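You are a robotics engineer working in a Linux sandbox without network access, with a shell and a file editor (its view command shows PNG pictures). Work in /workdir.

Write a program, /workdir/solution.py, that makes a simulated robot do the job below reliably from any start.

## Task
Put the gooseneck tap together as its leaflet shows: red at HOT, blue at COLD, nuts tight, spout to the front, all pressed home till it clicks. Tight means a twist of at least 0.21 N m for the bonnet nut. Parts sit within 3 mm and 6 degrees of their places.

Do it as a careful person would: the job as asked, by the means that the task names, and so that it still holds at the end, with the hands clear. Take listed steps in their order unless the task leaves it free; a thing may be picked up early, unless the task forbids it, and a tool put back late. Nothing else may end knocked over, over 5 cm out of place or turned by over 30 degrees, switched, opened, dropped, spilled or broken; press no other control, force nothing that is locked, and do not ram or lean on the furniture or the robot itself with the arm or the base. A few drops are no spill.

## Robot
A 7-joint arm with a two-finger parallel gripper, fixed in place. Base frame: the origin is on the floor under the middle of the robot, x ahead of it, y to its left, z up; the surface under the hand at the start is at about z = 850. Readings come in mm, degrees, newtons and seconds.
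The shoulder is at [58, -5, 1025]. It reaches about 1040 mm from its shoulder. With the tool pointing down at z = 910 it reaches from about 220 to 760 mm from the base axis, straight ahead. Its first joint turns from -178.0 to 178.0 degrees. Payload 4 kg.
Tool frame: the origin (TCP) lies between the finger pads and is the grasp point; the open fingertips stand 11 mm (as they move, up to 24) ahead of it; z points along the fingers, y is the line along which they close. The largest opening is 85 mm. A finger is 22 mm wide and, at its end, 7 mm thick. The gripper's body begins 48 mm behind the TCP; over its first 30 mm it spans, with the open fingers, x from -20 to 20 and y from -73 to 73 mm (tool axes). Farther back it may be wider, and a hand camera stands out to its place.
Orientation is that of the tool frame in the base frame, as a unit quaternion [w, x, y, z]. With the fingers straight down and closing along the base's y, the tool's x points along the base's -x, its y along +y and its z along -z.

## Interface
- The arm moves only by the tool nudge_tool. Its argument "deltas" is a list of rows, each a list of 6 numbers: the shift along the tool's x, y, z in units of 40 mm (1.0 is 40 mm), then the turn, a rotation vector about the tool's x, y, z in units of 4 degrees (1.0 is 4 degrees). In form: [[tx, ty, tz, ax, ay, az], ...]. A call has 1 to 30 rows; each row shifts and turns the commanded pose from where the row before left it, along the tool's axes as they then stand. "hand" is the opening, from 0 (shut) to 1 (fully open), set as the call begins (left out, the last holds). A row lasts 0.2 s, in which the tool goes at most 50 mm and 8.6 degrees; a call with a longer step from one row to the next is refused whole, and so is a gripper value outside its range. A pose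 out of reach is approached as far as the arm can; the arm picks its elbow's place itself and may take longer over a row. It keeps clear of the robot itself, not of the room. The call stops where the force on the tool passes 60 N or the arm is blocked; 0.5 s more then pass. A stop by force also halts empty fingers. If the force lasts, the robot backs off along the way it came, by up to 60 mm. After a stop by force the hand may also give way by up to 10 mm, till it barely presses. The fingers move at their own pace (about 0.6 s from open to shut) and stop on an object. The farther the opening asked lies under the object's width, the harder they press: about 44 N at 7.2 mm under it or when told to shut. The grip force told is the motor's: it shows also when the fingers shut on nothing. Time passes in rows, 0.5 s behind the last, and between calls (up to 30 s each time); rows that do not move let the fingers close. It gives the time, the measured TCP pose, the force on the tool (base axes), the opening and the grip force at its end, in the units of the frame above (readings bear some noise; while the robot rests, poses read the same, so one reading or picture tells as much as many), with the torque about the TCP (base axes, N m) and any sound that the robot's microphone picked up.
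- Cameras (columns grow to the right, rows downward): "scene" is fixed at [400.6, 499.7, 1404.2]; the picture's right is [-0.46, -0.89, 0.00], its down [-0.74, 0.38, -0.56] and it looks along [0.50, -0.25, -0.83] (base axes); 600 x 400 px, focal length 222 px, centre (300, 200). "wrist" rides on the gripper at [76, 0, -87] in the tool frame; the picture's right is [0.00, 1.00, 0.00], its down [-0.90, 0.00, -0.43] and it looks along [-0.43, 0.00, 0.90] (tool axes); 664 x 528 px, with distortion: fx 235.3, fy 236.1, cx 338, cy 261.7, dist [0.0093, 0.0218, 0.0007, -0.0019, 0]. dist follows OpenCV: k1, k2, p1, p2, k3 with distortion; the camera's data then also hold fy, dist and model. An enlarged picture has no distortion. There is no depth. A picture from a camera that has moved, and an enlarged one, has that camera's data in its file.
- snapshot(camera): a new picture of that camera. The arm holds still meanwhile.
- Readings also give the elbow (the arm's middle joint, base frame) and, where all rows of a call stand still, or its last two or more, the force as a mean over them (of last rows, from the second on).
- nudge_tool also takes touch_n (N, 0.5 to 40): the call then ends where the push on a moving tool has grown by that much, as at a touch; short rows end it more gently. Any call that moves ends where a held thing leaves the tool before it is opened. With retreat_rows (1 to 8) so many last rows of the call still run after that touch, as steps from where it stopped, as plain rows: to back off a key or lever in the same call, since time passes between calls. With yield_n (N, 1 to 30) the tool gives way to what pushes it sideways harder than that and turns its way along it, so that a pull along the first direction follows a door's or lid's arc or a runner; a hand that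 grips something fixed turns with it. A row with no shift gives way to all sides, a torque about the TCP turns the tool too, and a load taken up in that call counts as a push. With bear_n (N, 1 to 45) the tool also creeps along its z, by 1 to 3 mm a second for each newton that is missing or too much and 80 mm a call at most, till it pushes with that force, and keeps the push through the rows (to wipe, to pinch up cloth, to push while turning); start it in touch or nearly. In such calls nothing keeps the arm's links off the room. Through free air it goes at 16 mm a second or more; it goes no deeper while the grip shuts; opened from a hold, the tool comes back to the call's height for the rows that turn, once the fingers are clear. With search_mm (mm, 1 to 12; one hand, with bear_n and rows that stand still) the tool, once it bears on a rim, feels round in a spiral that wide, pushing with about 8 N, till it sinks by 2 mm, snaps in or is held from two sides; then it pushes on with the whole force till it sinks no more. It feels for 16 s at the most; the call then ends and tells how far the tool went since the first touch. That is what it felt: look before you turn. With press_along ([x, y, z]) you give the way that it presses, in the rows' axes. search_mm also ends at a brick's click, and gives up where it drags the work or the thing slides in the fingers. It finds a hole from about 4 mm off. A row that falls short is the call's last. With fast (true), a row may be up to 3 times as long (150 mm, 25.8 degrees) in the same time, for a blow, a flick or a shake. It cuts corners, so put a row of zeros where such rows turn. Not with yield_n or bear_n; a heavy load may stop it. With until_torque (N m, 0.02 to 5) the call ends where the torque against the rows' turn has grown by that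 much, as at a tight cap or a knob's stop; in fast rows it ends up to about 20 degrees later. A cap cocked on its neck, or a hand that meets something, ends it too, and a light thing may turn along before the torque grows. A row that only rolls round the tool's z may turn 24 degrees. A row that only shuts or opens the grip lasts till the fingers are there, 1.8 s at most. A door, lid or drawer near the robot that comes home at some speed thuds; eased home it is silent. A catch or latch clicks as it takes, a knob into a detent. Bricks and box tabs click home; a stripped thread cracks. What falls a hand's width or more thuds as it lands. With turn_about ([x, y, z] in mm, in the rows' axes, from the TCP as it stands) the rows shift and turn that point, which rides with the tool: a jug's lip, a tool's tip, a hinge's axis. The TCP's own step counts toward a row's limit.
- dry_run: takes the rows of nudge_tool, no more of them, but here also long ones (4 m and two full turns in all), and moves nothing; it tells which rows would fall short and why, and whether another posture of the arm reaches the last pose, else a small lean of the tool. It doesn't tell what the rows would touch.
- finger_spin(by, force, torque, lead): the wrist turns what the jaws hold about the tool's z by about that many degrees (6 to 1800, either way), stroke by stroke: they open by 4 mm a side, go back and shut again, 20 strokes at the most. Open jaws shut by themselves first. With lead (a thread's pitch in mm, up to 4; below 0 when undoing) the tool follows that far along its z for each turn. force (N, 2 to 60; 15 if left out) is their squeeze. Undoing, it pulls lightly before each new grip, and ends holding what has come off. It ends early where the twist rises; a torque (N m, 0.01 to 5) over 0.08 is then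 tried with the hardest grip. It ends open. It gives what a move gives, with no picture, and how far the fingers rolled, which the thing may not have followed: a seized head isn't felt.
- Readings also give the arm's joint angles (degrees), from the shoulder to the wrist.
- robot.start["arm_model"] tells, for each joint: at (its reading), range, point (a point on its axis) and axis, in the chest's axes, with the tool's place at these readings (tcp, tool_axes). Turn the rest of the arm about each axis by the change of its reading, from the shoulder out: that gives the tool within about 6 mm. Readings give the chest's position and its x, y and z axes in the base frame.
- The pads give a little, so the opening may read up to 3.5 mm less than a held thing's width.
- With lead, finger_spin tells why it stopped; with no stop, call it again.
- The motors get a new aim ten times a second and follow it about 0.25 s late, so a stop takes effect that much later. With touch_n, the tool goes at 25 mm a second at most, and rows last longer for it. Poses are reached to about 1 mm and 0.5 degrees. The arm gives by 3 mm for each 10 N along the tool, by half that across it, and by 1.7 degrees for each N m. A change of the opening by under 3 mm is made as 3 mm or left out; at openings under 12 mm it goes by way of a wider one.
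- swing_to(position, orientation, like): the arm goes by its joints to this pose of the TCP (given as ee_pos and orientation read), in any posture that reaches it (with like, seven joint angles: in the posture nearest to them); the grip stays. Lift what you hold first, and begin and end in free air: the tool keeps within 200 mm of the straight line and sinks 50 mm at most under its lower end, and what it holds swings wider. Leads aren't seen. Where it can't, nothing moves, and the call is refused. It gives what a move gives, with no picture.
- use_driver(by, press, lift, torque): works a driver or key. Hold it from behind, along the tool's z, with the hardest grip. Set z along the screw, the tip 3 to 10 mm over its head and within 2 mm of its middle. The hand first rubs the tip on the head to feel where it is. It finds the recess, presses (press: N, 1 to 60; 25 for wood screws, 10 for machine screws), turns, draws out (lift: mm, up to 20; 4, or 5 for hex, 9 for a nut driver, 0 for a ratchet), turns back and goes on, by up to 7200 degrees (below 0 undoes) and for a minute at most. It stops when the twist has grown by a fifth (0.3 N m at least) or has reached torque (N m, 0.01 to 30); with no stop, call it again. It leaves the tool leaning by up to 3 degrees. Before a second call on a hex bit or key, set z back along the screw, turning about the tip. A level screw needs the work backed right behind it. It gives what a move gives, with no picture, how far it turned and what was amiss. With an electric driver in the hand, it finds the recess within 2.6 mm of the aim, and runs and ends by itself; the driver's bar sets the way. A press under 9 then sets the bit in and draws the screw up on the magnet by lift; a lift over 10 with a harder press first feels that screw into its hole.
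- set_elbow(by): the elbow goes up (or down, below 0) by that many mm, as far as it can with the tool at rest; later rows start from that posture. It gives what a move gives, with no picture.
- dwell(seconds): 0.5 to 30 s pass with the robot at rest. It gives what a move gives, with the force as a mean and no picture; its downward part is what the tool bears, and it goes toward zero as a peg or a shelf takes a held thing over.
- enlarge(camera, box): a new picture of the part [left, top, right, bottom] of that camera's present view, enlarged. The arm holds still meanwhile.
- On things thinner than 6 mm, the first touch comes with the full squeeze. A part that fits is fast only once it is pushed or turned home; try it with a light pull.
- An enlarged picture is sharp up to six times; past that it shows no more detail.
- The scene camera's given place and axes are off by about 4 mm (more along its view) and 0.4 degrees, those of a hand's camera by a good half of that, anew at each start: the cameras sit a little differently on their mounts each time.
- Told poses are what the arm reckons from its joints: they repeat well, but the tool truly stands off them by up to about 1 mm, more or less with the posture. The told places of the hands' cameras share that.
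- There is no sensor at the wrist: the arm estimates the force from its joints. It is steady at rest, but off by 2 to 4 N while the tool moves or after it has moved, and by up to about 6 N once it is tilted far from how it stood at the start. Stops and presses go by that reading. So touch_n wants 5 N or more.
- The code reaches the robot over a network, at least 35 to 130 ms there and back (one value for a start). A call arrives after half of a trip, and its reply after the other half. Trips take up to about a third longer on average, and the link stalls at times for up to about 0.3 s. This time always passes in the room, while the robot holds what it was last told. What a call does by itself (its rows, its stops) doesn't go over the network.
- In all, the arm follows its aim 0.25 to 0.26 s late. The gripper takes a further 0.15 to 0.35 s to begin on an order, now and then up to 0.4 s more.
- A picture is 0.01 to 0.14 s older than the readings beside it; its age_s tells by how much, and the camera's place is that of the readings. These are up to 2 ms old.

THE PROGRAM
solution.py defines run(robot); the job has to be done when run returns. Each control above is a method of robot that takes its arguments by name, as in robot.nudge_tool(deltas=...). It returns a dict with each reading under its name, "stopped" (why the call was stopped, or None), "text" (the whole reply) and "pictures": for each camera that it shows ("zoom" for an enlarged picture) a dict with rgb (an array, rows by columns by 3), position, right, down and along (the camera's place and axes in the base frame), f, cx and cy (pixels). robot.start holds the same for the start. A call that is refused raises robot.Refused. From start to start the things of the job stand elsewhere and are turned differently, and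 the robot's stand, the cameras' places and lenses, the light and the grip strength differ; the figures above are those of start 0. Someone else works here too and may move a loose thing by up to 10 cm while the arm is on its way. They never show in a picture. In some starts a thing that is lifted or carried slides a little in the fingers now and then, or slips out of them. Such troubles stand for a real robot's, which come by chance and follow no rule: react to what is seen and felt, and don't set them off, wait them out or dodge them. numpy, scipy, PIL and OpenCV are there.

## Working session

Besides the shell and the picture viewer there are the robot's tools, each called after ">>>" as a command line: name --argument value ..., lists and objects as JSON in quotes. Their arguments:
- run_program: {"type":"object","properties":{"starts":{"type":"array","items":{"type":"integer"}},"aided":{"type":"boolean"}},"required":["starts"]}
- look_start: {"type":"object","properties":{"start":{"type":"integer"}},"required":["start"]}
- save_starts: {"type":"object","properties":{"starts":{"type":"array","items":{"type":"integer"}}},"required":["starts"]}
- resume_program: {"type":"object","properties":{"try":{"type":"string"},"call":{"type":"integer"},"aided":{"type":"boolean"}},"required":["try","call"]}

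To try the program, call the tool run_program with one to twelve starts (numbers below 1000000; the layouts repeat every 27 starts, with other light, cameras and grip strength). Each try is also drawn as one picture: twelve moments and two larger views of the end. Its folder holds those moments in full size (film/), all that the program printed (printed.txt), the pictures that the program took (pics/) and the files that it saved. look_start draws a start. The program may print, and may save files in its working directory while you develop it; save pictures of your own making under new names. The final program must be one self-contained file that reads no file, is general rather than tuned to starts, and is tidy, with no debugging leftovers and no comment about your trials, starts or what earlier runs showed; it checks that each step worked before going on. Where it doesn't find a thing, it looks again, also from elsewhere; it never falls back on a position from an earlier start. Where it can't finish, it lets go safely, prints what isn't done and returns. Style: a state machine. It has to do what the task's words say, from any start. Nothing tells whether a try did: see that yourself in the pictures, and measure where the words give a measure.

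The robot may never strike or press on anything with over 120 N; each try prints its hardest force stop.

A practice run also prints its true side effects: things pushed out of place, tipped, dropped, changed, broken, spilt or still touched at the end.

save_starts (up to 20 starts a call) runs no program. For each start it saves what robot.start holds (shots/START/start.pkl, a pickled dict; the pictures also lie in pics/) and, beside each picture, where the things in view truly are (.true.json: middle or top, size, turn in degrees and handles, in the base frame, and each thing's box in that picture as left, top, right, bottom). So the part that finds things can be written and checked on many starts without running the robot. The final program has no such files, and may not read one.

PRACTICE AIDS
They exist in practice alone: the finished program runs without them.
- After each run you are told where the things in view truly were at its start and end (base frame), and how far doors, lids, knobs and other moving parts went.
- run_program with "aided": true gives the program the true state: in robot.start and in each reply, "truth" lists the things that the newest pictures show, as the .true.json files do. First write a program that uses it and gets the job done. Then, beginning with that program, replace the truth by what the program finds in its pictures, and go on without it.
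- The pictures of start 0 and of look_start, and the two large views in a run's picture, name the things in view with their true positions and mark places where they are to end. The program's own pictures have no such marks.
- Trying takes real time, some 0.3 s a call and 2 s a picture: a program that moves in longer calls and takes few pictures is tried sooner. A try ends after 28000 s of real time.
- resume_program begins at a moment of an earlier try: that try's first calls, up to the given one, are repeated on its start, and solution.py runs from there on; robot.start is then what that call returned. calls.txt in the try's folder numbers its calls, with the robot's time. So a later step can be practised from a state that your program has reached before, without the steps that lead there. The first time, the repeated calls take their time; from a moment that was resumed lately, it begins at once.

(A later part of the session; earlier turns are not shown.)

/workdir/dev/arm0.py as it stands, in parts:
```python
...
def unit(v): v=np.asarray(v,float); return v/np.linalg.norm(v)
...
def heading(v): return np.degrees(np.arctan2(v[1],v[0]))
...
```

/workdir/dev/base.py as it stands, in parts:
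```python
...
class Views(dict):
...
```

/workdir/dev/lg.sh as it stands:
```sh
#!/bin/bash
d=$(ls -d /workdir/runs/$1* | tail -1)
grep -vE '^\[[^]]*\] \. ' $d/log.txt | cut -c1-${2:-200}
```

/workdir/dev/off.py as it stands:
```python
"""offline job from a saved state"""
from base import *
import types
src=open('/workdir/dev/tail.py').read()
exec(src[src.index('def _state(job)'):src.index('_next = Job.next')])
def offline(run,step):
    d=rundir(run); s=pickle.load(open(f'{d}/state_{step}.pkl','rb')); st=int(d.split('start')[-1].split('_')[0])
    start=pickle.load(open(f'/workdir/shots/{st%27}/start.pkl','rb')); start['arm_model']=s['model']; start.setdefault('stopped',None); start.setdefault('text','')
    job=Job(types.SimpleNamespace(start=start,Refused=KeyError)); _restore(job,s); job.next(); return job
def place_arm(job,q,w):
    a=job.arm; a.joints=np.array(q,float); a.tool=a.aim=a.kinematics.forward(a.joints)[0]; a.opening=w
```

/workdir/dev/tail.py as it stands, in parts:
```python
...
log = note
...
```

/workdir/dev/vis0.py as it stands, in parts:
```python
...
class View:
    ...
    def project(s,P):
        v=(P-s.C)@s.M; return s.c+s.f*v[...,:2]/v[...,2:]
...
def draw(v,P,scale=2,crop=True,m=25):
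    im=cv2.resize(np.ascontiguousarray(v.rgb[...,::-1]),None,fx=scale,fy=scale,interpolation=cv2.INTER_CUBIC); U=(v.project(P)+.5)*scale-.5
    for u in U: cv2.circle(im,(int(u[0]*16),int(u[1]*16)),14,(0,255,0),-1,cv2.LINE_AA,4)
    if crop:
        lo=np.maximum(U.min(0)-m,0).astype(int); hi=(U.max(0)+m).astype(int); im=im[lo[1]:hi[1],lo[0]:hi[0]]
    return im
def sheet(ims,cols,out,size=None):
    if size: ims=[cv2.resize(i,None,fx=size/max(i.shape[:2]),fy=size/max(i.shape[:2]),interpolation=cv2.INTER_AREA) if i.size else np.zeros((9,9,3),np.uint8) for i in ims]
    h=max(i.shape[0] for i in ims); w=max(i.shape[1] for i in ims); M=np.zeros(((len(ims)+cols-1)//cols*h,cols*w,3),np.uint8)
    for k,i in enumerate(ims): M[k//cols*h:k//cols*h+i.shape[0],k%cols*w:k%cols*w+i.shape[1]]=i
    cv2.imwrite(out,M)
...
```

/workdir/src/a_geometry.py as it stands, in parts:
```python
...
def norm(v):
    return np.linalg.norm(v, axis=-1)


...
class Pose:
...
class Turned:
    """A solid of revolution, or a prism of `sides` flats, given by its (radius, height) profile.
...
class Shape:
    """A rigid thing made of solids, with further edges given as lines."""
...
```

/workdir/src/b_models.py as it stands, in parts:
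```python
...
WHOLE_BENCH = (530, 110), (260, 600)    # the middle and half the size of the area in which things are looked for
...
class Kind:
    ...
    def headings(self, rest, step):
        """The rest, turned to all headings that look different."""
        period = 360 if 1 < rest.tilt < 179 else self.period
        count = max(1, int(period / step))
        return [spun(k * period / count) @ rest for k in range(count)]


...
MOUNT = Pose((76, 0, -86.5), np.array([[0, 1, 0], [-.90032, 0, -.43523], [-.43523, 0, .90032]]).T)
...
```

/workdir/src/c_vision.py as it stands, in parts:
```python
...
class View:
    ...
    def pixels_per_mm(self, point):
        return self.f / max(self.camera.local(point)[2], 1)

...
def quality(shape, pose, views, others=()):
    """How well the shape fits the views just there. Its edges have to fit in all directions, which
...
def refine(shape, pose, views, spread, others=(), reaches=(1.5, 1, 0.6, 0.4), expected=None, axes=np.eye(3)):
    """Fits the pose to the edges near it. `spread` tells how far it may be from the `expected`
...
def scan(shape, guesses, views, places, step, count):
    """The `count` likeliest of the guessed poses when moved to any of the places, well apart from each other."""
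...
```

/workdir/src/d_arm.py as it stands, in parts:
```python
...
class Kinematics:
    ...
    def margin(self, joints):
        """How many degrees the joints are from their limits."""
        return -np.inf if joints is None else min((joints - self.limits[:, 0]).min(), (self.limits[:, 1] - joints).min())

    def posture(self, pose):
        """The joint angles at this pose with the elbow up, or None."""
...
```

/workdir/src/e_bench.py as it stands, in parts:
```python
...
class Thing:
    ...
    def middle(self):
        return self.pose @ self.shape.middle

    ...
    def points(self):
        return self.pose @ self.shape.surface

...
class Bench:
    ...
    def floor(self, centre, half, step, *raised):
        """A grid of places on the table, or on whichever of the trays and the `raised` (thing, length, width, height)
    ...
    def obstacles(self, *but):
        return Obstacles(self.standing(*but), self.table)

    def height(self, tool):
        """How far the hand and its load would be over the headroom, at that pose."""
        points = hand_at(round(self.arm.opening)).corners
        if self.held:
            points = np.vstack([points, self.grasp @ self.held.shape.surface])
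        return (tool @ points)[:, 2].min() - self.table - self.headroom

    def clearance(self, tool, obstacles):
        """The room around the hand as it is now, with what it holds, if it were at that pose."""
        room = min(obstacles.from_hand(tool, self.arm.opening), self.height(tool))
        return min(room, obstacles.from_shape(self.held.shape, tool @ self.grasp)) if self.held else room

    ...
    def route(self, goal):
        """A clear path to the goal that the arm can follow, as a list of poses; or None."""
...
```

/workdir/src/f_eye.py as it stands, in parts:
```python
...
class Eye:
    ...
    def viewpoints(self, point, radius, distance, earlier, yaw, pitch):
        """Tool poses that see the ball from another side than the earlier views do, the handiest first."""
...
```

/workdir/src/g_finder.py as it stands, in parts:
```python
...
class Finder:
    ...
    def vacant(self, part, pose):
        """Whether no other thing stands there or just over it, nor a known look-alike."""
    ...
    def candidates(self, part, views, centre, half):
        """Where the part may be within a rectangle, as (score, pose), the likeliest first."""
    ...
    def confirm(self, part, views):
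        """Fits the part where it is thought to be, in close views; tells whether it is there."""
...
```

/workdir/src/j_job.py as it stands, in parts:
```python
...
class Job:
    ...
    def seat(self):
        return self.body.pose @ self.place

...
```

```bash
cd /workdir/dev; cat base.py; cat > t12.py <<'EOF'
from base import *
V=Views('025_start42'); P=np.array([447,-58,866.])
ims=[]
for n in (6,8,10,534,536,538):
    v=V[n]; u=v.project(P).round().astype(int); c=v.rgb[u[1]-25:u[1]+25,u[0]-25:u[0]+25]
    ims.append(cv2.resize(c[...,::-1],(250,250),interpolation=cv2.INTER_NEAREST))
    s=cv2.GaussianBlur(v.rgb.astype(np.float32),(0,0),1.0)
    l=np.log(s+8); d=(l[...,2]-l[...,1])[u[1]-8:u[1]+8,u[0]-8:u[0]+8]; t=(l[...,2]-l[...,1])[u[1]-25:u[1]+25,u[0]-25:u[0]+25]
    print(n,v.pixels_per_mm(P).round(2),np.percentile(d,(10,50,90,100)).round(2),np.median(t).round(2),s[u[1],u[0]])
cv2.imwrite('m1.png',np.hstack(ims))
EOF
python3 t12.py
```

```text
import pickle,sys,glob,json,time
for f in sorted(glob.glob('/workdir/src/[a-y]_*.py')): exec(compile(open(f).read(),f,'exec'))
np.set_printoptions(precision=2,suppress=True,linewidth=170)
def draw(v,items,scale=2,crop=True,m=25,others=(),txt=''):
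    im=cv2.resize(np.ascontiguousarray(v.rgb[...,::-1]),None,fx=scale,fy=scale,interpolation=cv2.INTER_CUBIC); A=[]
    for sh,pose in items:
        U=(v.project(pose@v.visible_edges(sh,pose,others)[0])+.5)*scale-.5; A.append(U)
        for u in U: cv2.circle(im,(int(u[0]*16),int(u[1]*16)),int(4*scale+8),(0,255,0),-1,cv2.LINE_AA,4)
    U=np.vstack(A) if A else []
    if crop and len(U):
        lo=np.maximum(U.min(0)-m,0).astype(int); hi=(U.max(0)+m).astype(int); im=im[lo[1]:hi[1],lo[0]:hi[0]].copy()
    return im
def sheet(ims,cols,out,size=None,txt=None):
    if size: ims=[cv2.resize(i,None,fx=size/max(i.shape[:2]),fy=size/max(i.shape[:2]),interpolation=cv2.INTER_AREA) if i.size else np.zeros((9,9,3),np.uint8) for i in ims]
    h=max(i.shape[0] for i in ims); w=max(i.shape[1] for i in ims); M=np.zeros(((len(ims)+cols-1)//cols*h,cols*w,3),np.uint8)
    for k,i in enumerate(ims):
        M[k//cols*h:k//cols*h+i.shape[0],k%cols*w:k%cols*w+i.shape[1]]=i
        if txt: cv2.putText(M,str(txt[k]),(k%cols*w+3,k//cols*h+14),0,.45,(0,255,255),1)
    cv2.imwrite(out,M)
def loadpic(run,n):
    d=json.load(open(f'/workdir/runs/{run}/pics/{n:03d}_zoom.json')); d['rgb']=cv2.imread(f'/workdir/runs/{run}/pics/{n:03d}_zoom.png')[...,::-1].copy(); return d
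def mkview(pic,mount,off,w=85):
    told=Pose(np.array(pic['position'])-off,np.array([pic['right'],pic['down'],pic['along']]).T)
    return View(pic,told@Pose(mount[:3],rot(mount[3:])),told@MOUNT.inverse(),w)
def truth(start,name):
    th={}
    for cam in ('scene','wrist'):
        for t in json.load(open(f'/workdir/shots/{start%27}/pics/000_{cam}.true.json'))['things']:
            if name in t['name']: th[tuple(t['centre'])]=t
    return list(th.values())
def rundir(run):
    return run if run.startswith('/') else sorted(glob.glob(f'/workdir/runs/{run}*'))[-1]
class Views(dict):
    def __init__(s,run):
        d=rundir(run); s.info={}; V=pickle.load(open(d+'/views.pkl','rb'))
        files=sorted(glob.glob(d+'/pics/*_zoom.png'),key=lambda f:int(f.split('/')[-1].split('_')[0]))
        files=files[-len(V):]
        for v,f in zip(V,files): s.info[v['n']]=(v,f)
    def __missing__(s,n):
        v,f=s.info[n]; s[n]=View(dict(rgb=cv2.imread(f)[...,::-1].copy(),f=v['f'],cx=v['c'][0],cy=v['c'][1]),Pose(*v['camera']),[(hand_at(round(v['w'])),Pose(*v['tool']))]); s[n].tool=Pose(*v['tool']); s[n].point=v['point']; return s[n]
def alltruth(start):
    th={}
    for cam in ('scene','wrist'):
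        for t in json.load(open(f'/workdir/shots/{start%27}/pics/000_{cam}.true.json'))['things']: th[(t['name'],tuple(t['centre']))]=t
    return list(th.values())
def survey_views(start,calibrated=True):
    d=f'/workdir/runs/013_start{start}'; V=Views(d); vs=[V[n] for n in sorted(V.info)[:8]]
    import os
    if calibrated and os.path.exists(d+'/cal.pkl'):
        c=pickle.load(open(d+'/cal.pkl','rb'))
        for v in vs: v.camera=v.camera@Pose(c['p'],c['R'])
        return vs,Pose(*c['body'])
    t=truth(start,'tap body')[0]
    return vs,spun(t['yaw'],np.r_[t['centre'][:2],850])
def note(*a,**k): print(*a)
def true_place(*a): return ''Traceback (most recent call last):
  File "/workdir/dev/t12.py", line 6, in <module>
    ims.append(cv2.resize(c[...,::-1],(250,250),interpolation=cv2.INTER_NEAREST))
               ~~~~~~~~~~^^^^^^^^^^^^^^^^^^^^^^^^^^^^^^^^^^^^^^^^^^^^^^^^^^^^^^^
cv2.error: OpenCV(4.12.0) /io/opencv/modules/imgproc/src/resize.cpp:4208: error: (-215:Assertion failed) !ssize.empty() in function 'resize'
```

View /workdir/dev/m1.png

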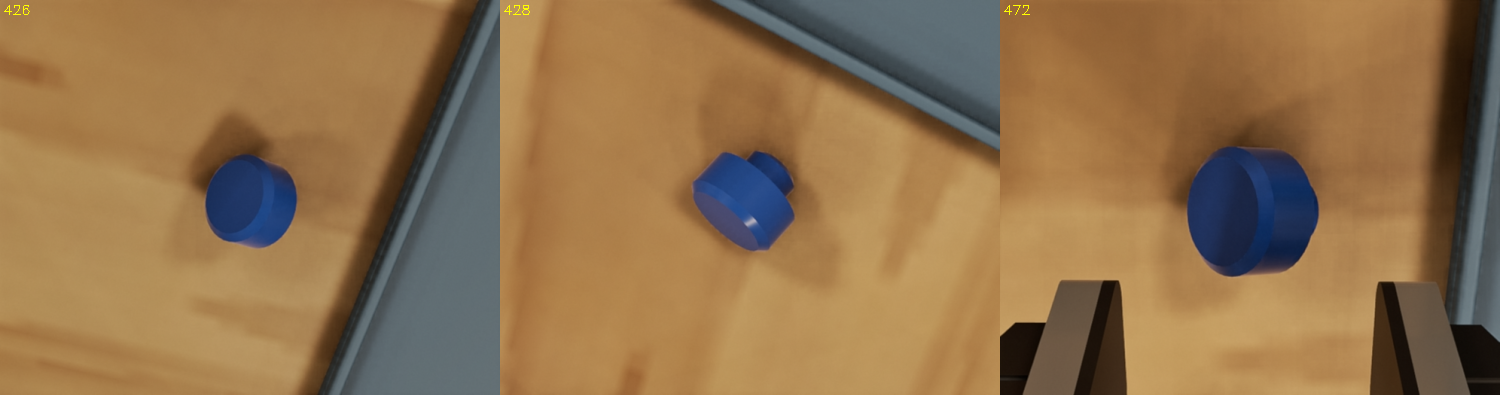

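```bash
cd /workdir/dev; sed -i 's/(6,8,10,534,536,538)/(6,8,10,534,536)/; s/^    ims.append/    if c.size==0: continue\n    ims.append/' t12.py; python3 t12.py; cat >> t12.py <<'EOF'
from off import *
job=offline('025_start42',11); part=job.part; part.pose=None; part.upright=False
vs=[V[n] for n in (525,528,530,532,534,536,538,540)]
places=job.bench.floor(*WHOLE_BENCH,2.2)
g=[pose for rest in part.rests for pose in part.kind.headings(rest,20)]
for s in scan(part.shape,g,vs,places,2.2,14): print((s@part.shape.middle).round(),round(s.tilt),job.finder.vacant(part,s))
EOF
python3 t12.py | tail -14
```

```text
8 1.21 [0.44 0.71 0.73 0.74] 0.19 [ 23.21  61.08 135.58]
10 1.02 [0.34 0.57 0.61 0.65] 0.17 [ 41.74  71.29 136.72]
534 1.02 [0.34 0.65 0.68 0.69] 0.18 [ 31.67  66.33 139.38]
536 1.21 [0.7  0.73 0.74 0.75] 0.18 [ 25.06  64.09 140.26]
[417. 383. 862.] 0 False
[424. 454. 862.] 0 False
[ 769. -369.  858.] 51 True
[ 769. -411.  858.] 51 True
[ 769. -378.  858.] 51 True
[ 769. -340.  858.] 51 True
[ 769. -329.  858.] 51 True
[ 769. -402.  858.] 51 True
[ 769. -393.  858.] 51 True
[ 769. -349.  858.] 51 True
[ 769. -321.  858.] 51 True
[417. 383. 862.] 180 False
[ 769. -424.  858.] 51 True
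[424. 454. 862.] 180 False
```

View /workdir/dev/m1.png

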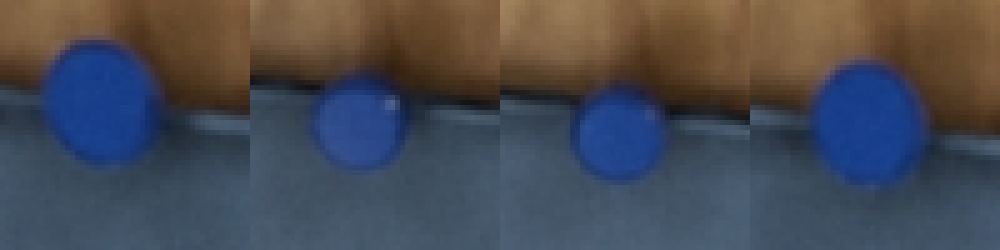

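```bash
cd /workdir/dev; cat > t13.py <<'EOF'
from off import *
job=offline('025_start42',11); part=job.part
place_arm(job,[22,38,23,53,-30,103,-56],25.2)
part.pose=Pose(np.r_[job.seat.p[:2],job.bench.table])
point=np.r_[part.middle[:2],job.bench.table+20]; radius=130
bench=job.bench; K=job.arm.kinematics; obstacles=bench.obstacles()
screens = obstacles.points[(norm(obstacles.points - point) > radius) & (obstacles.points[:, 2] > point[2])] - point
c=collections.Counter()
for tool in job.eye.viewpoints(point,radius,340,(),None,None):
    if bench.height(tool)<18: c['h']+=1; continue
    if K.margin(K.posture(tool))<12: c['k']+=1; continue
    if bench.clearance(tool,obstacles)<18: c['c']+=1; continue
    ray = unit(tool @ MOUNT.p - point)
    if (norm(screens - np.outer(screens @ ray, ray)) < min(0.4 * radius, 15)).sum() > 5: c['s']+=1; continue
    c['ok']+=1
    if c['ok']<14: print(tool.p.round(),round(tool.yaw),round(tool.tilt),bool(bench.route(tool)))
    if c['ok']>14: break
print(c)
EOF
python3 t13.py; cd ..;  dev/lg.sh 025_start40 150 | awk '/SETBACK INSERT bell/,/step 6/' | grep -v '== \|tap body' | head -70
```

```text
[ 596.  234. 1103.] -230 180 True
[ 516.  204. 1120.] -230 180 True
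[ 503.  193. 1120.] -230 180 True
[ 524.  218. 1120.] -230 180 True
[ 572.  254. 1103.] -210 180 True
[ 612.  208. 1103.] -250 180 True
[ 527.  234. 1120.] -230 180 True
[ 488.  188. 1120.] -230 180 True
[ 526.  206. 1120.] -250 180 True
[ 460.  120. 1103.] -230 180 True
[ 511.  201. 1120.] -250 180 True
[ 539.  217. 1120.] -250 180 True
[ 507.  198. 1120.] -210 180 True
Counter({'ok': 15, 'k': 1})
[250 1405s] !! SETBACK INSERT bell cover the arm was stopped on its way
[257 1433s] confirm bell cover 0.18 [446.9 242. 872.] -86.8 93.0 | truth off [-86.1 -79. -5.] yaw -89.0 tilt 0
[261 1460s] find bell cover [(0.31, ([439., 328., 879.]), 131), (0.26, ([433., 325., 877.]), 131), (0.22, ([507., 119., 911.]), 93)]
[265 1502s] confirm bell cover 0.23 [438.3 330.6 878.5] -269.0 125.8 | truth off [-94.7 9.6 1.5] yaw -89.0 tilt 0
[265 1522s] find bell cover [(0.22, ([507., 119., 911.]), 93), (0.21, ([492., 232., 872.]), 93), (0.19, ([444., 309., 879.]), 180)]
[269 1563s] confirm bell cover 0.18 [519.6 119.2 913.5] -190.0 93.0 | truth off [-13.4 -201.8 36.5] yaw -89.0 tilt 0
[269 1574s] find bell cover [(0.21, ([492., 232., 872.]), 93), (0.19, ([444., 309., 879.]), 180), (0.16, ([509., 129., 911.]), 93)]
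[273 1617s] confirm bell cover 0.13 [532.9 221.1 876.3] 79.2 93.0 | truth off [-0.1 -99.9 -0.7] yaw -89.0 tilt 0
[273 1631s] find bell cover [(0.19, ([444., 309., 879.]), 180), (0.16, ([509., 129., 911.]), 93), (0.06, ([361., 348., 879.]), 93)]
[291 1737s] find bell cover [(0.44, ([439., 328., 880.]), 131), (0.25, ([706., 693., 873.]), 133), (0.24, ([707., 680., 872.]), 135)]
[297 1784s] confirm bell cover 0.28 [438.8 330.7 878.9] 88.6 125.5 | truth off [-94.2 9.7 1.9] yaw -89.0 tilt 0
[297 1838s] find bell cover [(0.25, ([706., 693., 873.]), 133), (0.24, ([707., 680., 872.]), 135), (0.14, ([470., 160., 870.]), 93)]
[302 1871s] confirm bell cover 0.08 [720.1 688.5 872.2] -174.6 131.0 | truth off [201.1 235.5 -4.8] yaw -176.0 tilt 0
[302 1917s] find bell cover [(0.24, ([707., 680., 872.]), 135), (0.14, ([470., 160., 870.]), 93), (0.01, ([455., 122., 871.]), 93)]
[306 1949s] confirm bell cover 0.08 [720.6 682. 870.6] -169.7 131.0 | truth off [201.6 229. -6.4] yaw -176.0 tilt 0
[306 1991s] find bell cover [(0.14, ([470., 160., 870.]), 93), (0.01, ([455., 122., 871.]), 93), (0.0, ([455., 132., 872.]), 93)]
[306 1991s] !! SETBACK LOCATE bell cover the bell cover is not to be found
[315 2026s] check again 0.1 [0.33 -0.17 2.49]
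[320 2046s] check 0.19 [2.31 -1.79 -0.95] 15.5 0.4 False False
[325 2075s] confirm bell cover 0.39 [487.1 26. 897.2] -192.1 132.6 | truth off [-45.9 -295. 20.2] yaw -89.0 tilt 0
[330 2102s] confirm bell cover 0.32 [456.8 -5.9 880.] 89.1 128.7 | truth off [-76.2 -326.9 3.] yaw -89.0 tilt 0
[336 2131s] confirm bell cover 0.21 [455.6 -15.6 882.7] 89.1 117.9 | truth off [-77.4 -336.6 5.7] yaw -89.0 tilt 0
[342 2163s] find bell cover [(0.08, ([439., 114., 871.]), 93), (0.08, ([427., 50., 870.]), 93), (0.08, ([437., 106., 870.]), 93)]
[358 2228s] find bell cover [(0.38, ([686., -488., 873.]), 131), (0.37, ([686., -450., 873.]), 131), (0.33, ([686., -434., 873.]), 131)]
[364 2272s] confirm bell cover 0.1 [689.9 -503.5 872.6] -184.0 129.7 | truth off [156.9 -824.5 -4.4] yaw -89.0 tilt 0
[364 2308s] find bell cover [(0.37, ([686., -450., 873.]), 131), (0.33, ([686., -434., 873.]), 131), (0.33, ([674., -431., 873.]), 131)]
[368 2340s] confirm bell cover 0.1 [690.7 -443.4 873.7] -180.5 131.0 | truth off [157.7 -764.4 -3.3] yaw -89.0 tilt 0
[368 2373s] find bell cover [(0.33, ([686., -434., 873.]), 131), (0.33, ([674., -431., 873.]), 131), (0.32, ([676., -439., 873.]), 131)]
[372 2405s] confirm bell cover 0.1 [691.3 -442.7 872.3] -179.7 131.0 | truth off [158.3 -763.7 -4.7] yaw -89.0 tilt 0
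[372 2439s] find bell cover [(0.33, ([674., -431., 873.]), 131), (0.32, ([676., -439., 873.]), 131), (0.29, ([686., -461., 873.]), 131)]
[376 2469s] confirm bell cover 0.08 [703.6 -442.8 870.1] -23.4 131.0 | truth off [170.6 -763.8 -6.9] yaw -89.0 tilt 0
[376 2504s] find bell cover [(0.29, ([686., -461., 873.]), 131), (0.26, ([686., -475., 873.]), 131), (0.24, ([686., -417., 873.]), 131)]
[376 2504s] !! SETBACK LOCATE bell cover the bell cover is not to be found
[395 2549s] find bell cover [(0.13, ([625., -439., 873.]), 131), (0.1, ([645., -421., 872.]), 0), (0.08, ([646., -416., 873.]), 131)]
[399 2562s] check again 0.13 [1.2 -0.12 0.23]
[405 2580s] check 0.19 [1.95 -2.95 -0.34] 14.6 0.1 False False
[410 2608s] confirm bell cover 0.37 [486.7 24.6 897.6] -192.2 132.6 | truth off [-46.3 -296.4 20.6] yaw -89.0 tilt 0
[416 2635s] confirm bell cover 0.33 [455.7 -11.4 873.5] 88.8 128.5 | truth off [-77.3 -332.4 -3.5] yaw -89.0 tilt 0
[422 2665s] confirm bell cover 0.19 [433.1 -27.5 872.2] 84.6 131.0 | truth off [-99.9 -348.5 -4.8] yaw -89.0 tilt 0
[429 2693s] find bell cover [(0.1, ([429., 61., 870.]), 93), (0.09, ([439., 122., 872.]), 93), (0.09, ([423., 41., 872.]), 93)]
[445 2773s] find bell cover [(0.49, ([438., 329., 878.]), 128), (0.37, ([687., -488., 872.]), 131), (0.36, ([686., -449., 873.]), 131)]
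[449 2805s] confirm bell cover 0.36 [438.1 330.9 878.1] -268.9 123.2 | truth off [-94.9 9.9 1.1] yaw -89.0 tilt 0
[451 2821s] plan 202 [-13.22 0.1 15.93] -180 111 56.9 93 12
[453 2822s] still bell cover 0.21 [1.5 -3.75 0.] [0.64 -3.29 0.08] -0.96
[453 2822s] !! SETBACK PICK bell cover the bell cover is not where it was
[460 2841s] confirm bell cover 0.33 [437.8 330.7 878.2] -269.0 123.0 | truth off [-95.2 9.7 1.2] yaw -89.0 tilt 0
[462 2857s] plan 202 [-13.22 0.09 15.93] -180 111 56.9 93 12
[464 2858s] still bell cover 0.25 [1.5 -3.75 0.] [0.78 -3.22 0.08] -0.98
[464 2858s] !! SETBACK PICK bell cover the bell cover is not where it was
[473 2879s] confirm bell cover 0.36 [438.1 331. 878.2] -268.6 123.5 | truth off [-94.9 10. 1.2] yaw -89.0 tilt 0
[475 2897s] plan 202 [-13.12 0.12 15.7] -181 112 56.9 93 12
[477 2899s] still bell cover 0.19 [0.75 -4.5 0.] [0.49 -3.25 0.09] -0.73
[477 2899s] !! SETBACK PICK bell cover the bell cover is not where it was
[496 2942s] find bell cover [(0.48, ([439., 328., 881.]), 127), (0.41, ([445., 325., 877.]), 131), (0.38, ([432., 325., 877.]), 131)]
[502 2980s] confirm bell cover 0.37 [438.9 330.8 878.9] -268.2 123.2 | truth off [-94.1 9.8 1.9] yaw -89.0 tilt 0
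[505 3002s] plan 203 [-13.21 0.15 15.93] -181 111 56.9 93 12
[507 3003s] still bell cover 0.28 [0. -3. 0.] [0.11 -2.55 0.06] 0.32
[511 3012s] in hand [(0.48, ([0.3, -0., -0.5]), ([-0., 0., 0.3])), (0.36, ([1.5, -0., -1.3]), ([0., 0.5, -0.1])), (0.34, ([1., -0.2, -3.7]), ([-0., -5
[513 3023s] release [450.11 336.58 890.39] 18 93
[523 3053s] confirm bell cover 0.5 [448.4 327.2 878.3] -90.2 91.8 | truth off [-84.6 6.2 1.3] yaw -89.0 tilt 0
[527 3074s] plan 88 [-11.32 -0. 28.64] -180 56 56.9 20 36
[529 3076s] still bell cover 0.54 [0. -0.75 0.] [-0.3 -0.58 -0.01] 0.26
[533 3084s] in hand [(0.71, ([0.3, 0.1, 0.6]), ([-0., -0.4, -0.2])), (0.68, ([-0.1, 0.1, 1.1]), ([-0., -0.5, -0.4])), (0.61, ([-0.2, 0.3, 1.]), ([-0.2
[535 3093s] release [444.72 339.12 894.31] 37 20
[544 3118s] confirm bell cover 0.63 [444.6 337.5 877.3] -0.0 1.2 | truth off [-88.4 16.5 0.3] yaw -89.0 tilt 0
[548 3128s] confirm bell cover 0.61 [444.7 337.7 877.6] -0.0 0.1 | truth off [-88.3 16.7 0.6] yaw -89.0 tilt 0
[550 3131s] plan 0 [0. 0. 32.16] -216 0 56.9 None 0
[552 3133s] still bell cover 0.67 [0. 0. 0.] [0.12 0.02 0.] 0.0
[557 3149s] in hand [(0.62, ([-0.2, 0.1, -0.]), ([0., -0.2, 0.])), (0.57, ([-0.5, 0.1, 0.1]), ([0., -0.5, 0.4])), (0.46, ([-0.7, 0.3, -0.1]), ([-0.3, 
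[561 3156s] at entry [0.08 0.01 64.98] 0.2
```

```bash
cd /workdir/dev; cat > t14.py <<'EOF'
from off import *
V=Views('025_start40'); job=offline('025_start40',4); part=job.part; part.upright=False
print(sorted(n for n in V.info if 255<n<266 or 445<n<465))
sh=part.shape; vs=[V[447],V[449]]
part.pose=job.finder.candidates(part,vs,(438,330),(30,30))[0][1]
print(job.finder.confirm(part,vs)); p=part.pose
allv=[V[n] for n in (447,449,453,263,265) if n in V.info]
p2=refine(sh,p,allv,(5,5,5,10,10,10),(),(3,2,1.5,1,.6,.4)); print(p2@sh.middle,p2.tilt,heading(p2.axis),heading(p.axis),[round(quality(sh,p2,[v]),2) for v in allv],[round(quality(sh,p,[v]),2) for v in allv])
sheet([draw(v,[(sh,p)],1) for v in allv[:3]]+[draw(v,[(sh,p2)],1) for v in allv[:3]],3,'m1.png',400)
EOF
python3 t14.py
```

```text
[257, 259, 261, 263, 265, 447, 449, 453, 458, 460, 464]
confirm bell cover 0.36 [437.8 330.8 878.1] -267.9 123.0 
True
[438.32 330.95 878.28] 123.19631884979202 91.0923009306933 91.55917696598065 [np.float64(0.39), np.float64(0.35), np.float64(0.33), np.float64(0.48), np.float64(0.33)] [np.float64(0.32), np.float64(0.45), np.float64(0.21), np.float64(0.42), np.float64(0.28)]
```

View /workdir/dev/m1.png

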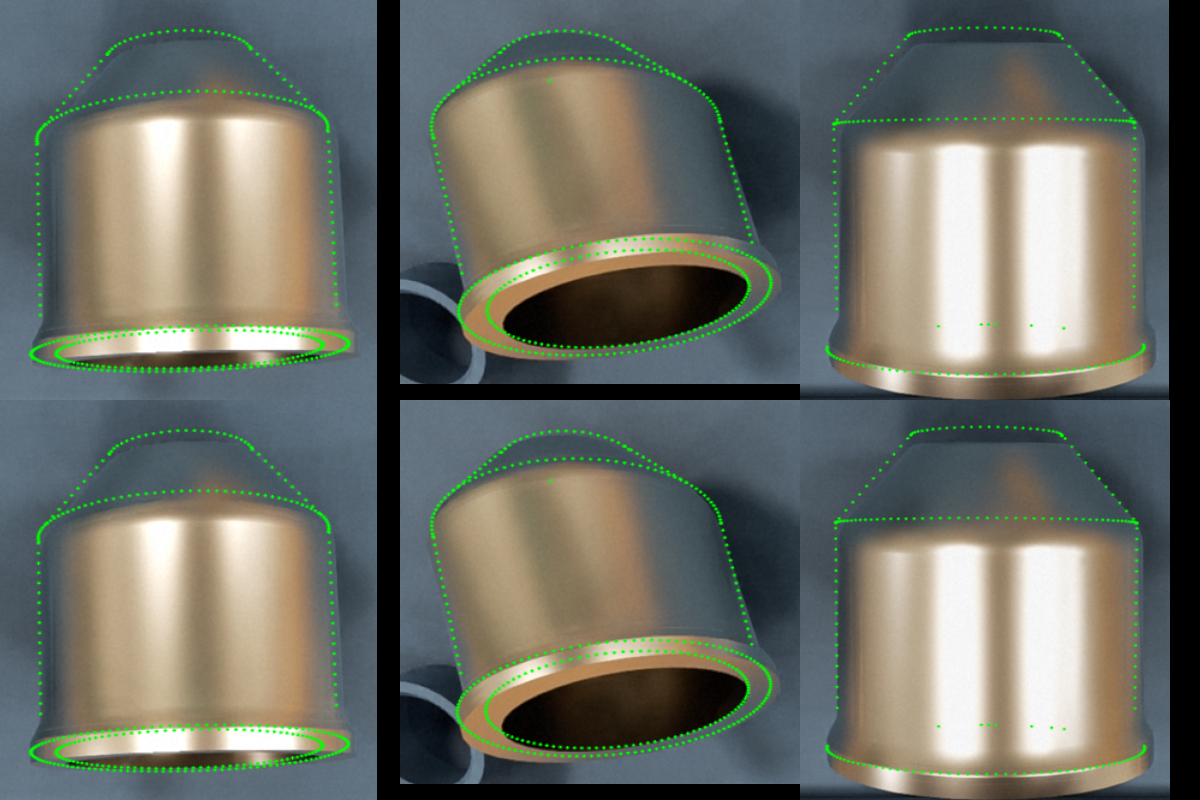

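```bash
cd /workdir/dev; cat > t14.py <<'EOF'
from off import *
V=Views('025_start40'); job=offline('025_start40',4); part=job.part; part.upright=False
def bell(r,rings): return Shape([Turned([(4.8, 42), (9, 42), (r, 31), (r, 0), (23.2, 0), (23.2, 2.9), (21.7, 5), (21.7, 32.4), (10.9, 45),(4.8, 45), (4.8, 42)], rings, paint="metal")])
for r,rings in ((19.5,(3,4,7,8,9)),(18,(3,4,7,8,9)),(18,(3,4,5,7,8,9)),(17.5,(3,4,5,7,8,9))):
    sh=bell(r,rings); part.shape=part.kind.shape=sh; out=[]
    for ns,c in (((447,449),(438,330)),((263,265),(438,330)),((458,460),(438,330)),((259,261),(438,330)),((521,523),(448,327)),((546,548),(445,337))):
        vs=[V[n] for n in ns if n in V.info]
        s,p=job.finder.candidates(part,vs,c,(20,20))[0]; out.append(f'{s:.2f} {(p@sh.middle).round(1)} {p.tilt:.0f}')
    print(r,rings,' | '.join(out),flush=True)
EOF
python3 t14.py; cd ..; dev/lg.sh 025_start37 150 | awk '/step 11/,/step 12/' | grep -v 'tap body'; grep -A12 'pressed to gap' runs/025_start37/log.txt | tail -0
```

```text
19.5 (3, 4, 7, 8, 9) 0.19 [437.8 329.2 878.6] 126 | 0.18 [438.4 327.3 877.8] 131 | 0.17 [437.3 327.7 878.1] 131 | 0.31 [438.6 328.5 879.2] 131 | 0.60 [448.2 326.7 876. ] 91 | 0.61 [444.7 337.7 877.6] 0
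18 (3, 4, 7, 8, 9) 0.18 [437.4 327.8 878.1] 131 | 0.19 [438.4 326.6 878.6] 131 | 0.32 [438.2 330.4 878.6] 124 | 0.46 [438.6 329.  878.7] 126 | 0.51 [448.1 327.1 876.9] 92 | 0.60 [444.7 337.7 877.6] 0
18 (3, 4, 5, 7, 8, 9) 0.19 [437.6 328.7 878.1] 126 | 0.17 [438.4 326.5 878.4] 131 | 0.20 [437.8 328.9 878.4] 126 | 0.40 [439.1 328.8 877.4] 126 | 0.50 [448.1 327.1 877.2] 92 | 0.48 [444.7 337.7 877.6] 0
17.5 (3, 4, 5, 7, 8, 9) 0.20 [437.7 328.8 878.2] 126 | 0.18 [438.4 326.4 878.4] 131 | 0.20 [437.7 328.9 878.1] 126 | 0.41 [438.9 328.6 878.1] 127 | 0.56 [448.  327.1 876.9] 92 | 0.48 [444.7 337.7 877.6] 0
[473 2006s] #### step 11 after call 473
[473 2006s] == LOCATE cold button
[477 2025s] confirm cold button 0.8 [609.1 -167.2 862.7] -0.0 0.0 | truth off [0.1 -1.2 0.7] yaw -16.0 tilt 0
[477 2025s] == PICK cold button
[479 2032s] plan 38 [-1.14 -3.5 32.81] 72 6 31 None 6
[481 2035s] still cold button 0.75 [0. 0. 0.] [0.18 -0.1 -0.01] 0.0
[484 2041s] == INSERT cold button
[486 2046s] in hand [(0.74, ([-0.3, 0.1, -0.]), ([0., 0.1, 0.2])), (0.67, ([-0.4, 0., 0.2]), ([0., 0.1, 1.5])), (0.6, ([-0.3, 0.1, 0.1]), ([0., 0.4, 0
[490 2056s] at entry [-0.57 0.05 8.98] 0.1
[492 2062s] touch at gap 1.7 [0.18 -0.25 1.68]
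[494 2069s] pressed to gap 1.4 [0.21 0.69 1.44] 0
[497 2074s] == CHECK cold button
[501 2087s] check 0.78 [-0.1 0.31 1.56] 0.5 0.1 False False
[501 2087s] == PRESS cold button
[502 2092s] !! SETBACK PRESS cold button there is no way to the place
[502 2092s] == RECOVER cold button
[505 2095s] == CHECK cold button
[509 2106s] check 0.76 [-0.08 0.41 1.4] 0.7 0.0 False False
[509 2106s] == PRESS cold button
[510 2111s] !! SETBACK PRESS cold button there is no way to the place
[510 2111s] == RECOVER cold button
[515 2116s] == CHECK cold button
[520 2130s] check 0.74 [-0.16 0.11 1.7] 0.4 0.0 False False
[520 2130s] == NEXT cold button
[520 2130s] #### step 12 after call 520
```

```bash
cd /workdir; dev/lg.sh 025_start37 150 | awk '/step 8/,/step 11/' | grep -v 'tap body\|== \|still'; grep -E '^\[(49[0-6]|50[12]) ' runs/025_start37/log.txt | cut -c1-220; for s in 33 35 36 37 38 39 40 42 43 44; do echo $s $(grep -E '\] check -?[0-9]' runs/025_start$s/log.txt | sed -E 's/.*\[[^ ]+ [^ ]+ ([^ ]+)\] [^ ]+ [^ ]+ (.)[a-z]+ (.).*/\1\2/' ); done
```

```text
[348 1610s] #### step 8 after call 348
[352 1618s] confirm cross handle 0.69 [514.3 -198.1 867.] 3.4 0.0 | truth off [0.3 -1.1 -0.] yaw -87.0 tilt 0
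[354 1622s] plan 9 [0. 0. 26.3] -225 0 47.8 None 0
[362 1645s] in hand [(0.63, ([-0.3, -0., -0.3]), ([0., 0.1, -0.1])), (0.56, ([-0.4, -0., -0.3]), ([0., 0.1, 0.])), (0.48, ([-0.3, -0.1, -0.3]), ([0.2,
[366 1658s] at entry [0.82 0.28 16.79] 0.1
[368 1664s] touch at gap 1.6 [-0.17 -0.16 1.59]
[370 1671s] pressed to gap 0.4 [-0.43 -0.21 0.39] 1
[377 1701s] check 0.56 [-0.23 -0.25 0.48] 0.4 1.0 True False
[377 1701s] #### step 9 after call 377
[381 1712s] confirm cross handle 0.66 [591.3 -249.3 867.] 59.4 0.0 | truth off [0.3 -0.3 0.] yaw 151.0 tilt 0
[383 1716s] plan 28 [0. 0. 26.3] 45 0 47.8 None 0
[388 1727s] !! SETBACK PICK cross handle the cross handle has slipped out
[395 1752s] confirm cross handle 0.66 [594.9 -257.3 866.9] 59.7 0.0 | truth off [3.9 -8.3 -0.1] yaw 151.0 tilt 0
[398 1763s] plan 31 [0. 0. 29.3] -45 0 47.8 None 0
[407 1790s] in hand [(0.26, ([-0.3, -0., -0.2]), ([-0., 0.1, 0.7])), (0.41, ([-0.3, -0.3, -1.1]), ([-0.1, -0., 0.7])), (0.52, ([-0.3, 0.9, -1.1]), ([-
[411 1805s] in hand [(0.62, ([-0.2, -0.1, -0.]), ([-0.1, 0.1, -0.1])), (0.55, ([-0.3, -0.1, 0.1]), ([-0.1, 0.1, -0.1])), (0.46, ([-0.2, 0., 0.1]), ([-
[415 1815s] at entry [0.09 0.18 16.75] 0.3
[416 1819s] touch at gap 1.7 [-0.1 0.3 1.66]
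[417 1822s] pressed to gap 1.5 [0.01 0.38 1.46] 1
[424 1847s] check 0.57 [0.12 0.56 1.44] 0.4 0.1 True False
[424 1847s] #### step 10 after call 424
[428 1862s] confirm hot button 0.81 [590.4 -79.4 862.6] -0.0 0.0 | truth off [0.4 -1.4 0.6] yaw -158.0 tilt 0
[430 1870s] plan 29 [0. 0. 31.81] -198 0 31 None 0
[437 1886s] in hand [(0.77, ([-0.1, 0.1, 0.]), ([0., 0., 0.])), (0.7, ([-0.2, 0.1, 0.1]), ([0., 0., 0.1])), (0.62, ([-0.1, 0., 0.1]), ([0.3, 0.1, 0.])
[441 1895s] at entry [0.16 -0.05 8.77] 0.2
[442 1899s] touch at gap 1.5 [0.16 0.24 1.47]
[444 1904s] pressed to gap 1.2 [-0.05 0.72 1.18] 0
[451 1923s] check 0.71 [-0. -0.16 1.47] 0.7 0.0 False False
[462 1962s] check 0.67 [-0.11 -0.06 1.7] 0.4 0.0 False False
[473 2006s] check 0.69 [-0.13 -0.05 1.11] 0.4 0.0 False False
[473 2006s] #### step 11 after call 473
[490 2056s] . nudge_ {deltas: 2} p=[685.1 102.1 999.9] yaw=-183 tilt=5.8 F=[-0.8 -0.6 2.5] M=[0.02 -0.1 0.23] w=18.0/49.4 q=[9 44 -2 51 3 80 -14] 
[490 2056s] at entry [-0.57 0.05 8.98] 0.1
[491 2058s] . nudge_ {deltas: 2} p=[685.2 103.5 999.9] yaw=-183 tilt=5.8 F=[0.1 -1. 1.6] M=[0.07 -0.07 0.24] w=18.0/50.3 q=[9 44 -2 50 3 80 -14] 
[492 2062s] . nudge_ {deltas: 6, touch_n: 6} p=[685.2 102.9 992.6] yaw=-183 tilt=5.8 F=[1.5 -1.2 2.7] M=[0.04 0.16 0.22] w=18.0/49.7 q=[9 44 -2 52 3 79 -14] stopped in row 6: the force on the tool changed by as much a 
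[492 2062s] touch at gap 1.7 [0.18 -0.25 1.68]
[493 2065s] . nudge_ {deltas: 4, bear_n: 22.0} p=[685.3 102.8 992.4] yaw=-183 tilt=6.3 F=[-2.5 -1.9 20.7] M=[-0.04 0.35 0.22] w=18.0/49.4 q=[9 43 -2 52 3 78 -14] 
[494 2069s] . nudge_ {deltas: 4, bear_n: 25.0} p=[685.3 102.8 992.4] yaw=-183 tilt=6.5 F=[-3.7 -2.1 24.4] M=[-0.06 0.36 0.22] w=18.0/49.5 q=[9 43 -2 53 3 78 -14] 
[494 2069s] pressed to gap 1.4 [0.21 0.69 1.44] 0
[495 2072s] . nudge_ {deltas: 4, bear_n: 1.5} p=[685.4 102.7 992.6] yaw=-183 tilt=5.8 F=[1.6 -1.1 2.7] M=[0.04 0.15 0.22] w=18.0/49.6 q=[9 44 -2 52 3 79 -14] 
[496 2073s] . nudge_ {deltas: 2, hand: 0.29} p=[685.4 102.7 992.5] yaw=-183 tilt=5.8 F=[1.6 -1.2 2.] M=[0.04 0.16 0.22] w=25.2/0.0 q=[9 44 -2 52 3 79 -14] 
[501 2080s] . picture [668. 124. 935.] 80 from [681. 201. 1145.]
[501 2087s] confirm tap body 0.52 [640.2 136.9 940.1] -57.3 0.0 | truth off [-13.8 -9.1 55.1] yaw -57.0 tilt 0
[501 2087s] check 0.78 [-0.1 0.31 1.56] 0.5 0.1 False False
[501 2087s] == PRESS cold button
[502 2092s] . nudge_ {deltas: 2, hand: 0.0} p=[607.6 176.6 1054.8] yaw=-163 tilt=0.1 F=[-0.3 -1.2 -0.4] M=[0.12 -0.1 0.07] w=0.0/37.7 q=[14 39 -8 50 5 92 -4] 
[502 2092s] !! SETBACK PRESS cold button there is no way to the place
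[502 2092s] == RECOVER cold button
33 0.25F 0.59F 0.49F 0.22F 0.27F 0.06F 1.22F 0.37T 0.85T 0.21T 0.71T 1.94F 0.69T
35 -0.08F 0.15F -0.58F 4.71F -0.53F -0.05F -0.3F 0.41F -0.3T 0.01T 1.17F -0.06T 1.71F -0.19T 1.46F 0.46T
36 0.04F 0.32F -0.26F -0.02F -0.31F 0.37F 0.54F 0.3T 0.04T 1.67F 0.74T 0.53T 0.3T
37 -0.57F -0.15F 4.48F -0.21F 4.68F 0.26F -0.62F -0.38F 1.02F 0.02T 0.48T 1.44T 1.47F 1.7F 1.11F 1.56F 1.4F 1.7F
38 0.06F 1.13F 0.18F 0.09F 0.03F 0.39F 0.33F 0.16T 1.59F 0.28T 1.52F 0.24T 1.49F -0.05T 0.49T
39 -0.14F 0.27F 0.23F 0.62F -0.25F -0.43F 0.23F 0.01T 0.42T 0.12T 0.45T 0.16F 0.19F 0.43F
40 0.77F 0.93F 0.81F 0.2F -0.16F -0.95F -0.34F 0.1F 1.13F 0.24T 1.88F 0.57T 0.66T 0.7T 0.39T
42 -0.37F -0.02F -0.48F -0.19F -0.14F -0.13F 0.32F 0.23T 0.16T -0.06T 0.35T -1.4F -1.34F -1.02F -1.53F
43 -0.07F 0.29F -0.2F -0.13F -0.38F -0.17F 0.63F -0.36T 0.11T 0.93F -0.21T -0.27T 1.03F -0.43T
44 0.25F -0.12F 0.06F -0.01F 0.14F -0.09F -0.03F -0.06T -0.21T -0.14T 1.46F -0.22T 1.15F -0.04T
```

```bash
cd /workdir; grep -E '^\[(41[5-9]|420|44[1-6]|45[2-8]|46[3-9]) .*\. n' runs/025_start37/log.txt | cut -c1-250| sed 's/ q=\[[^]]*\]//'; echo; grep -h heard runs/025_start37/log.txt | sed -E 's/p=.*(heard.*)/\1/' ; echo; grep -h heard runs/025_start39/log.txt | sed -E 's/p=.*(heard.*)/\1/'; grep 'step 11' runs/025_start39/log.txt
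```

```text
[415 1815s] . nudge_ {deltas: 2} p=[681.4 101.5 985.1] yaw=-192 tilt=4.0 F=[-0.3 -1.3 0.4] M=[0.05 -0.17 0.13] w=34.4/49.8 
[416 1819s] . nudge_ {deltas: 9, touch_n: 6} p=[681.5 101.4 970.] yaw=-192 tilt=4.3 F=[0.1 -0.3 5.5] M=[0.15 -0.02 0.2] w=34.4/50.0 ['heard: pop']
[417 1822s] . nudge_ {deltas: 4, bear_n: 22.0} p=[681.4 101.7 969.8] yaw=-192 tilt=4.5 F=[-2.2 -1.7 20.7] M=[0.16 0.17 0.24] w=34.4/49.4 ['heard: snap']
[418 1825s] . nudge_ {deltas: 4, bear_n: 1.5} p=[681.5 101.7 970.1] yaw=-192 tilt=4.1 F=[0.5 -0.7 3.1] M=[0.12 -0.02 0.19] w=34.4/49.8 
[419 1827s] . nudge_ {deltas: 2, hand: 0.49} p=[681.5 101.9 969.3] yaw=-192 tilt=4.1 F=[0.2 -0.8 -0.4] M=[0.12 -0.11 0.23] w=42.4/0.1 
[420 1828s] . nudge_ {deltas: 4} p=[681. 101.9 999.3] yaw=-192 tilt=4.1 F=[-0.2 -1.2 -1.8] M=[0.17 -0.06 0.13] w=42.4/0.2 
[441 1895s] . nudge_ {deltas: 2} p=[626.3 188.5 998.] yaw=-237 tilt=0.3 F=[0. -0.1 1.] M=[-0.05 -0.09 0.07] w=18.0/49.6 
[442 1899s] . nudge_ {deltas: 6, touch_n: 6} p=[626.4 188.7 990.7] yaw=-237 tilt=0.3 F=[0.4 0.2 5.3] M=[-0.17 0.18 0.13] w=18.0/49.4 
[443 1902s] . nudge_ {deltas: 4, bear_n: 22.0} p=[626.5 188.7 990.5] yaw=-237 tilt=0.5 F=[-3.4 -0.5 21.2] M=[-0.31 0.22 0.09] w=18.0/49.7 
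[444 1904s] . nudge_ {deltas: 4, bear_n: 25.0} p=[626.5 188.8 990.4] yaw=-237 tilt=0.7 F=[-4.4 -1. 25.3] M=[-0.31 0.27 0.09] w=18.0/49.2 
[445 1908s] . nudge_ {deltas: 4, bear_n: 1.5} p=[626.6 188.8 990.7] yaw=-237 tilt=0.2 F=[1. 0.1 3.1] M=[-0.12 0.11 0.12] w=18.0/49.3 
[446 1910s] . nudge_ {deltas: 2, hand: 0.29} p=[626.4 188.8 989.5] yaw=-237 tilt=0.2 F=[1.3 -0.2 1.4] M=[-0.15 0.12 0.18] w=25.2/0.0 ['heard: snap']
[452 1928s] . nudge_ {deltas: 2, hand: 0.0} p=[604.6 195.8 1066.1] yaw=43 tilt=19.8 F=[1.1 0.8 -0.4] M=[-0.11 0.14 0.01] w=0.0/38.4 
[453 1930s] . nudge_ {deltas: 9} p=[626.2 188.8 1018.1] yaw=72 tilt=0.4 F=[0. 0.2 1.8] M=[-0.09 -0.1 0.14] w=0.0/38.5 
[454 1935s] . nudge_ {deltas: 9, touch_n: 6} p=[626.6 188.2 998.8] yaw=72 tilt=0.2 F=[1.1 -1.5 2.1] M=[0.13 0.15 0.13] w=0.0/39.5 stopped in row 9: the force on the tool changed by as much a 
[455 1938s] . nudge_ {deltas: 4, bear_n: 25} p=[626.4 188.1 998.5] yaw=72 tilt=0.7 F=[-4.1 -2.7 23.9] M=[0.05 0.24 0.12] w=0.0/40.0 
[456 1942s] . nudge_ {deltas: 4, bear_n: 35} p=[626.3 188. 998.3] yaw=72 tilt=1.1 F=[-6.3 -3.3 34.8] M=[0.02 0.31 0.12] w=0.0/40.5 
[457 1945s] . nudge_ {deltas: 4, bear_n: 45} p=[626.2 188. 998.2] yaw=72 tilt=1.3 F=[-8.9 -4. 45.8] M=[0. 0.36 0.12] w=0.0/40.1 
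[458 1948s] . nudge_ {deltas: 3} p=[626.4 188.1 998.5] yaw=72 tilt=0.8 F=[-3.9 -1.8 18.9] M=[0.01 0.01 0.21] w=0.0/39.9 
[463 1968s] . nudge_ {deltas: 2, hand: 0.0} p=[643.7 228.6 1054.9] yaw=-208 tilt=0.2 F=[0.5 -0.9 -0.2] M=[0.09 0.07 0.12] w=0.0/38.3 
[464 1969s] . nudge_ {deltas: 4} p=[626.9 189. 1019.1] yaw=-216 tilt=0.1 F=[0.1 1.4 0.2] M=[-0.26 0.05 0.2] w=0.0/37.9 
[465 1973s] . nudge_ {deltas: 10, touch_n: 6} p=[627. 189. 998.6] yaw=-216 tilt=0.1 F=[-0.2 -0.9 1.2] M=[0.08 -0.19 0.14] w=0.0/39.9 stopped in row 10: the force on the tool changed by as much 
[466 1978s] . nudge_ {deltas: 4, bear_n: 25} p=[626.7 188.9 998.3] yaw=-216 tilt=0.7 F=[-5.2 -3.2 23.2] M=[0.12 -0.04 0.17] w=0.0/39.8 
[467 1981s] . nudge_ {deltas: 4, bear_n: 35} p=[626.6 188.9 998.1] yaw=-216 tilt=1.1 F=[-7.9 -4.2 35.2] M=[0.1 0.08 0.19] w=0.0/39.8 
[468 1985s] . nudge_ {deltas: 4, bear_n: 45} p=[626.6 188.9 998.1] yaw=-216 tilt=1.3 F=[-10.6 -5.2 44.7] M=[0.1 0.15 0.19] w=0.0/40.5 
[469 1988s] . nudge_ {deltas: 3} p=[626.7 189. 998.3] yaw=-216 tilt=0.8 F=[-5. -2.6 19.7] M=[0.14 -0.11 0.13] w=0.0/40.0 

[72 697s] . nudge_ {deltas: 27} heard: thud']
[341 1583s] . nudge_ {deltas: 4, bear_n: 22.0} heard: snap']
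[370 1671s] . nudge_ {deltas: 4, bear_n: 30.0} heard: snap']
[416 1819s] . nudge_ {deltas: 9, touch_n: 6} heard: pop']
[417 1822s] . nudge_ {deltas: 4, bear_n: 22.0} heard: snap']
[446 1910s] . nudge_ {deltas: 2, hand: 0.29} heard: snap']

[256 1348s] . nudge_ {deltas: 4, bear_n: 22.0} heard: snap']
[285 1421s] . nudge_ {deltas: 4, bear_n: 30.0} heard: snap']
[314 1512s] . nudge_ {deltas: 4, bear_n: 30.0} heard: snap']
[344 1606s] . nudge_ {deltas: 4, bear_n: 22.0} heard: snap']
[386 1746s] . nudge_ {deltas: 6, touch_n: 6} heard: snap']
[351 1636s] #### step 11 after call 351
```

```bash
cd /workdir; grep -h heard runs/0[12]*/log.txt | sed -E 's/^\[[^]]*\] \. //; s/deltas: [0-9]+,? ?//; s/p=.*(heard.*)/\1/; s/hand: [0-9.]+/hand/; s/bear_n: [0-9.]+/bear/' | sort | uniq -c | sort -rn; grep -l 'pop' runs/*/log.txt runs/*/printed.txt 2>/dev/null; ls runs/025_start37; sed -n '414,420p' runs/025_start37/calls.txt | cut -c1-250
```

```text
    105 nudge_ {bear} heard: snap']
     10 nudge_ {} heard: thud']
      3 nudge_ {bear} heard: snap, pop']
      1 nudge_ {touch_n: 6} heard: snap']
      1 nudge_ {touch_n: 6} heard: pop']
      1 nudge_ {hand} heard: snap']
      1 nudge_ {bear} heard: snap, snap']
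      1 nudge_ {bear} heard: snap', 'stops so far: 1, the hardest at 60 N']
      1 nudge_ {bear} heard: pop']
      1 nudge_ {bear, search_mm: 4} heard: snap']
      1 [83]     nudge_ {bear, press_along: [0.0, 0.02, 1.0]} heard: snap']
      1 [57]     nudge_ {bear, press_along: [0.0, 0.0, 1.0]} heard: snap']
      1 [30]     nudge_ {bear, press_along: [0.0, -0.0, 1.0]} heard: snap']
runs/019_start23/log.txt
runs/021_start31/log.txt
runs/025_start33/log.txt
runs/025_start37/log.txt
calls.txt
film
film.png
log.txt
pics
printed.txt
solution.py
state_0.pkl
state_1.pkl
state_10.pkl
state_11.pkl
state_12.pkl
state_2.pkl
state_3.pkl
state_4.pkl
state_5.pkl
state_6.pkl
state_7.pkl
state_8.pkl
state_9.pkl
views.pkl
414 1015.5 s nudge_tool
415 1016.5 s nudge_tool
416 1018.8 s nudge_tool
417 1020.2 s nudge_tool
418 1021.5 s nudge_tool
419 1022.7 s nudge_tool
420 1024.0 s nudge_tool
```

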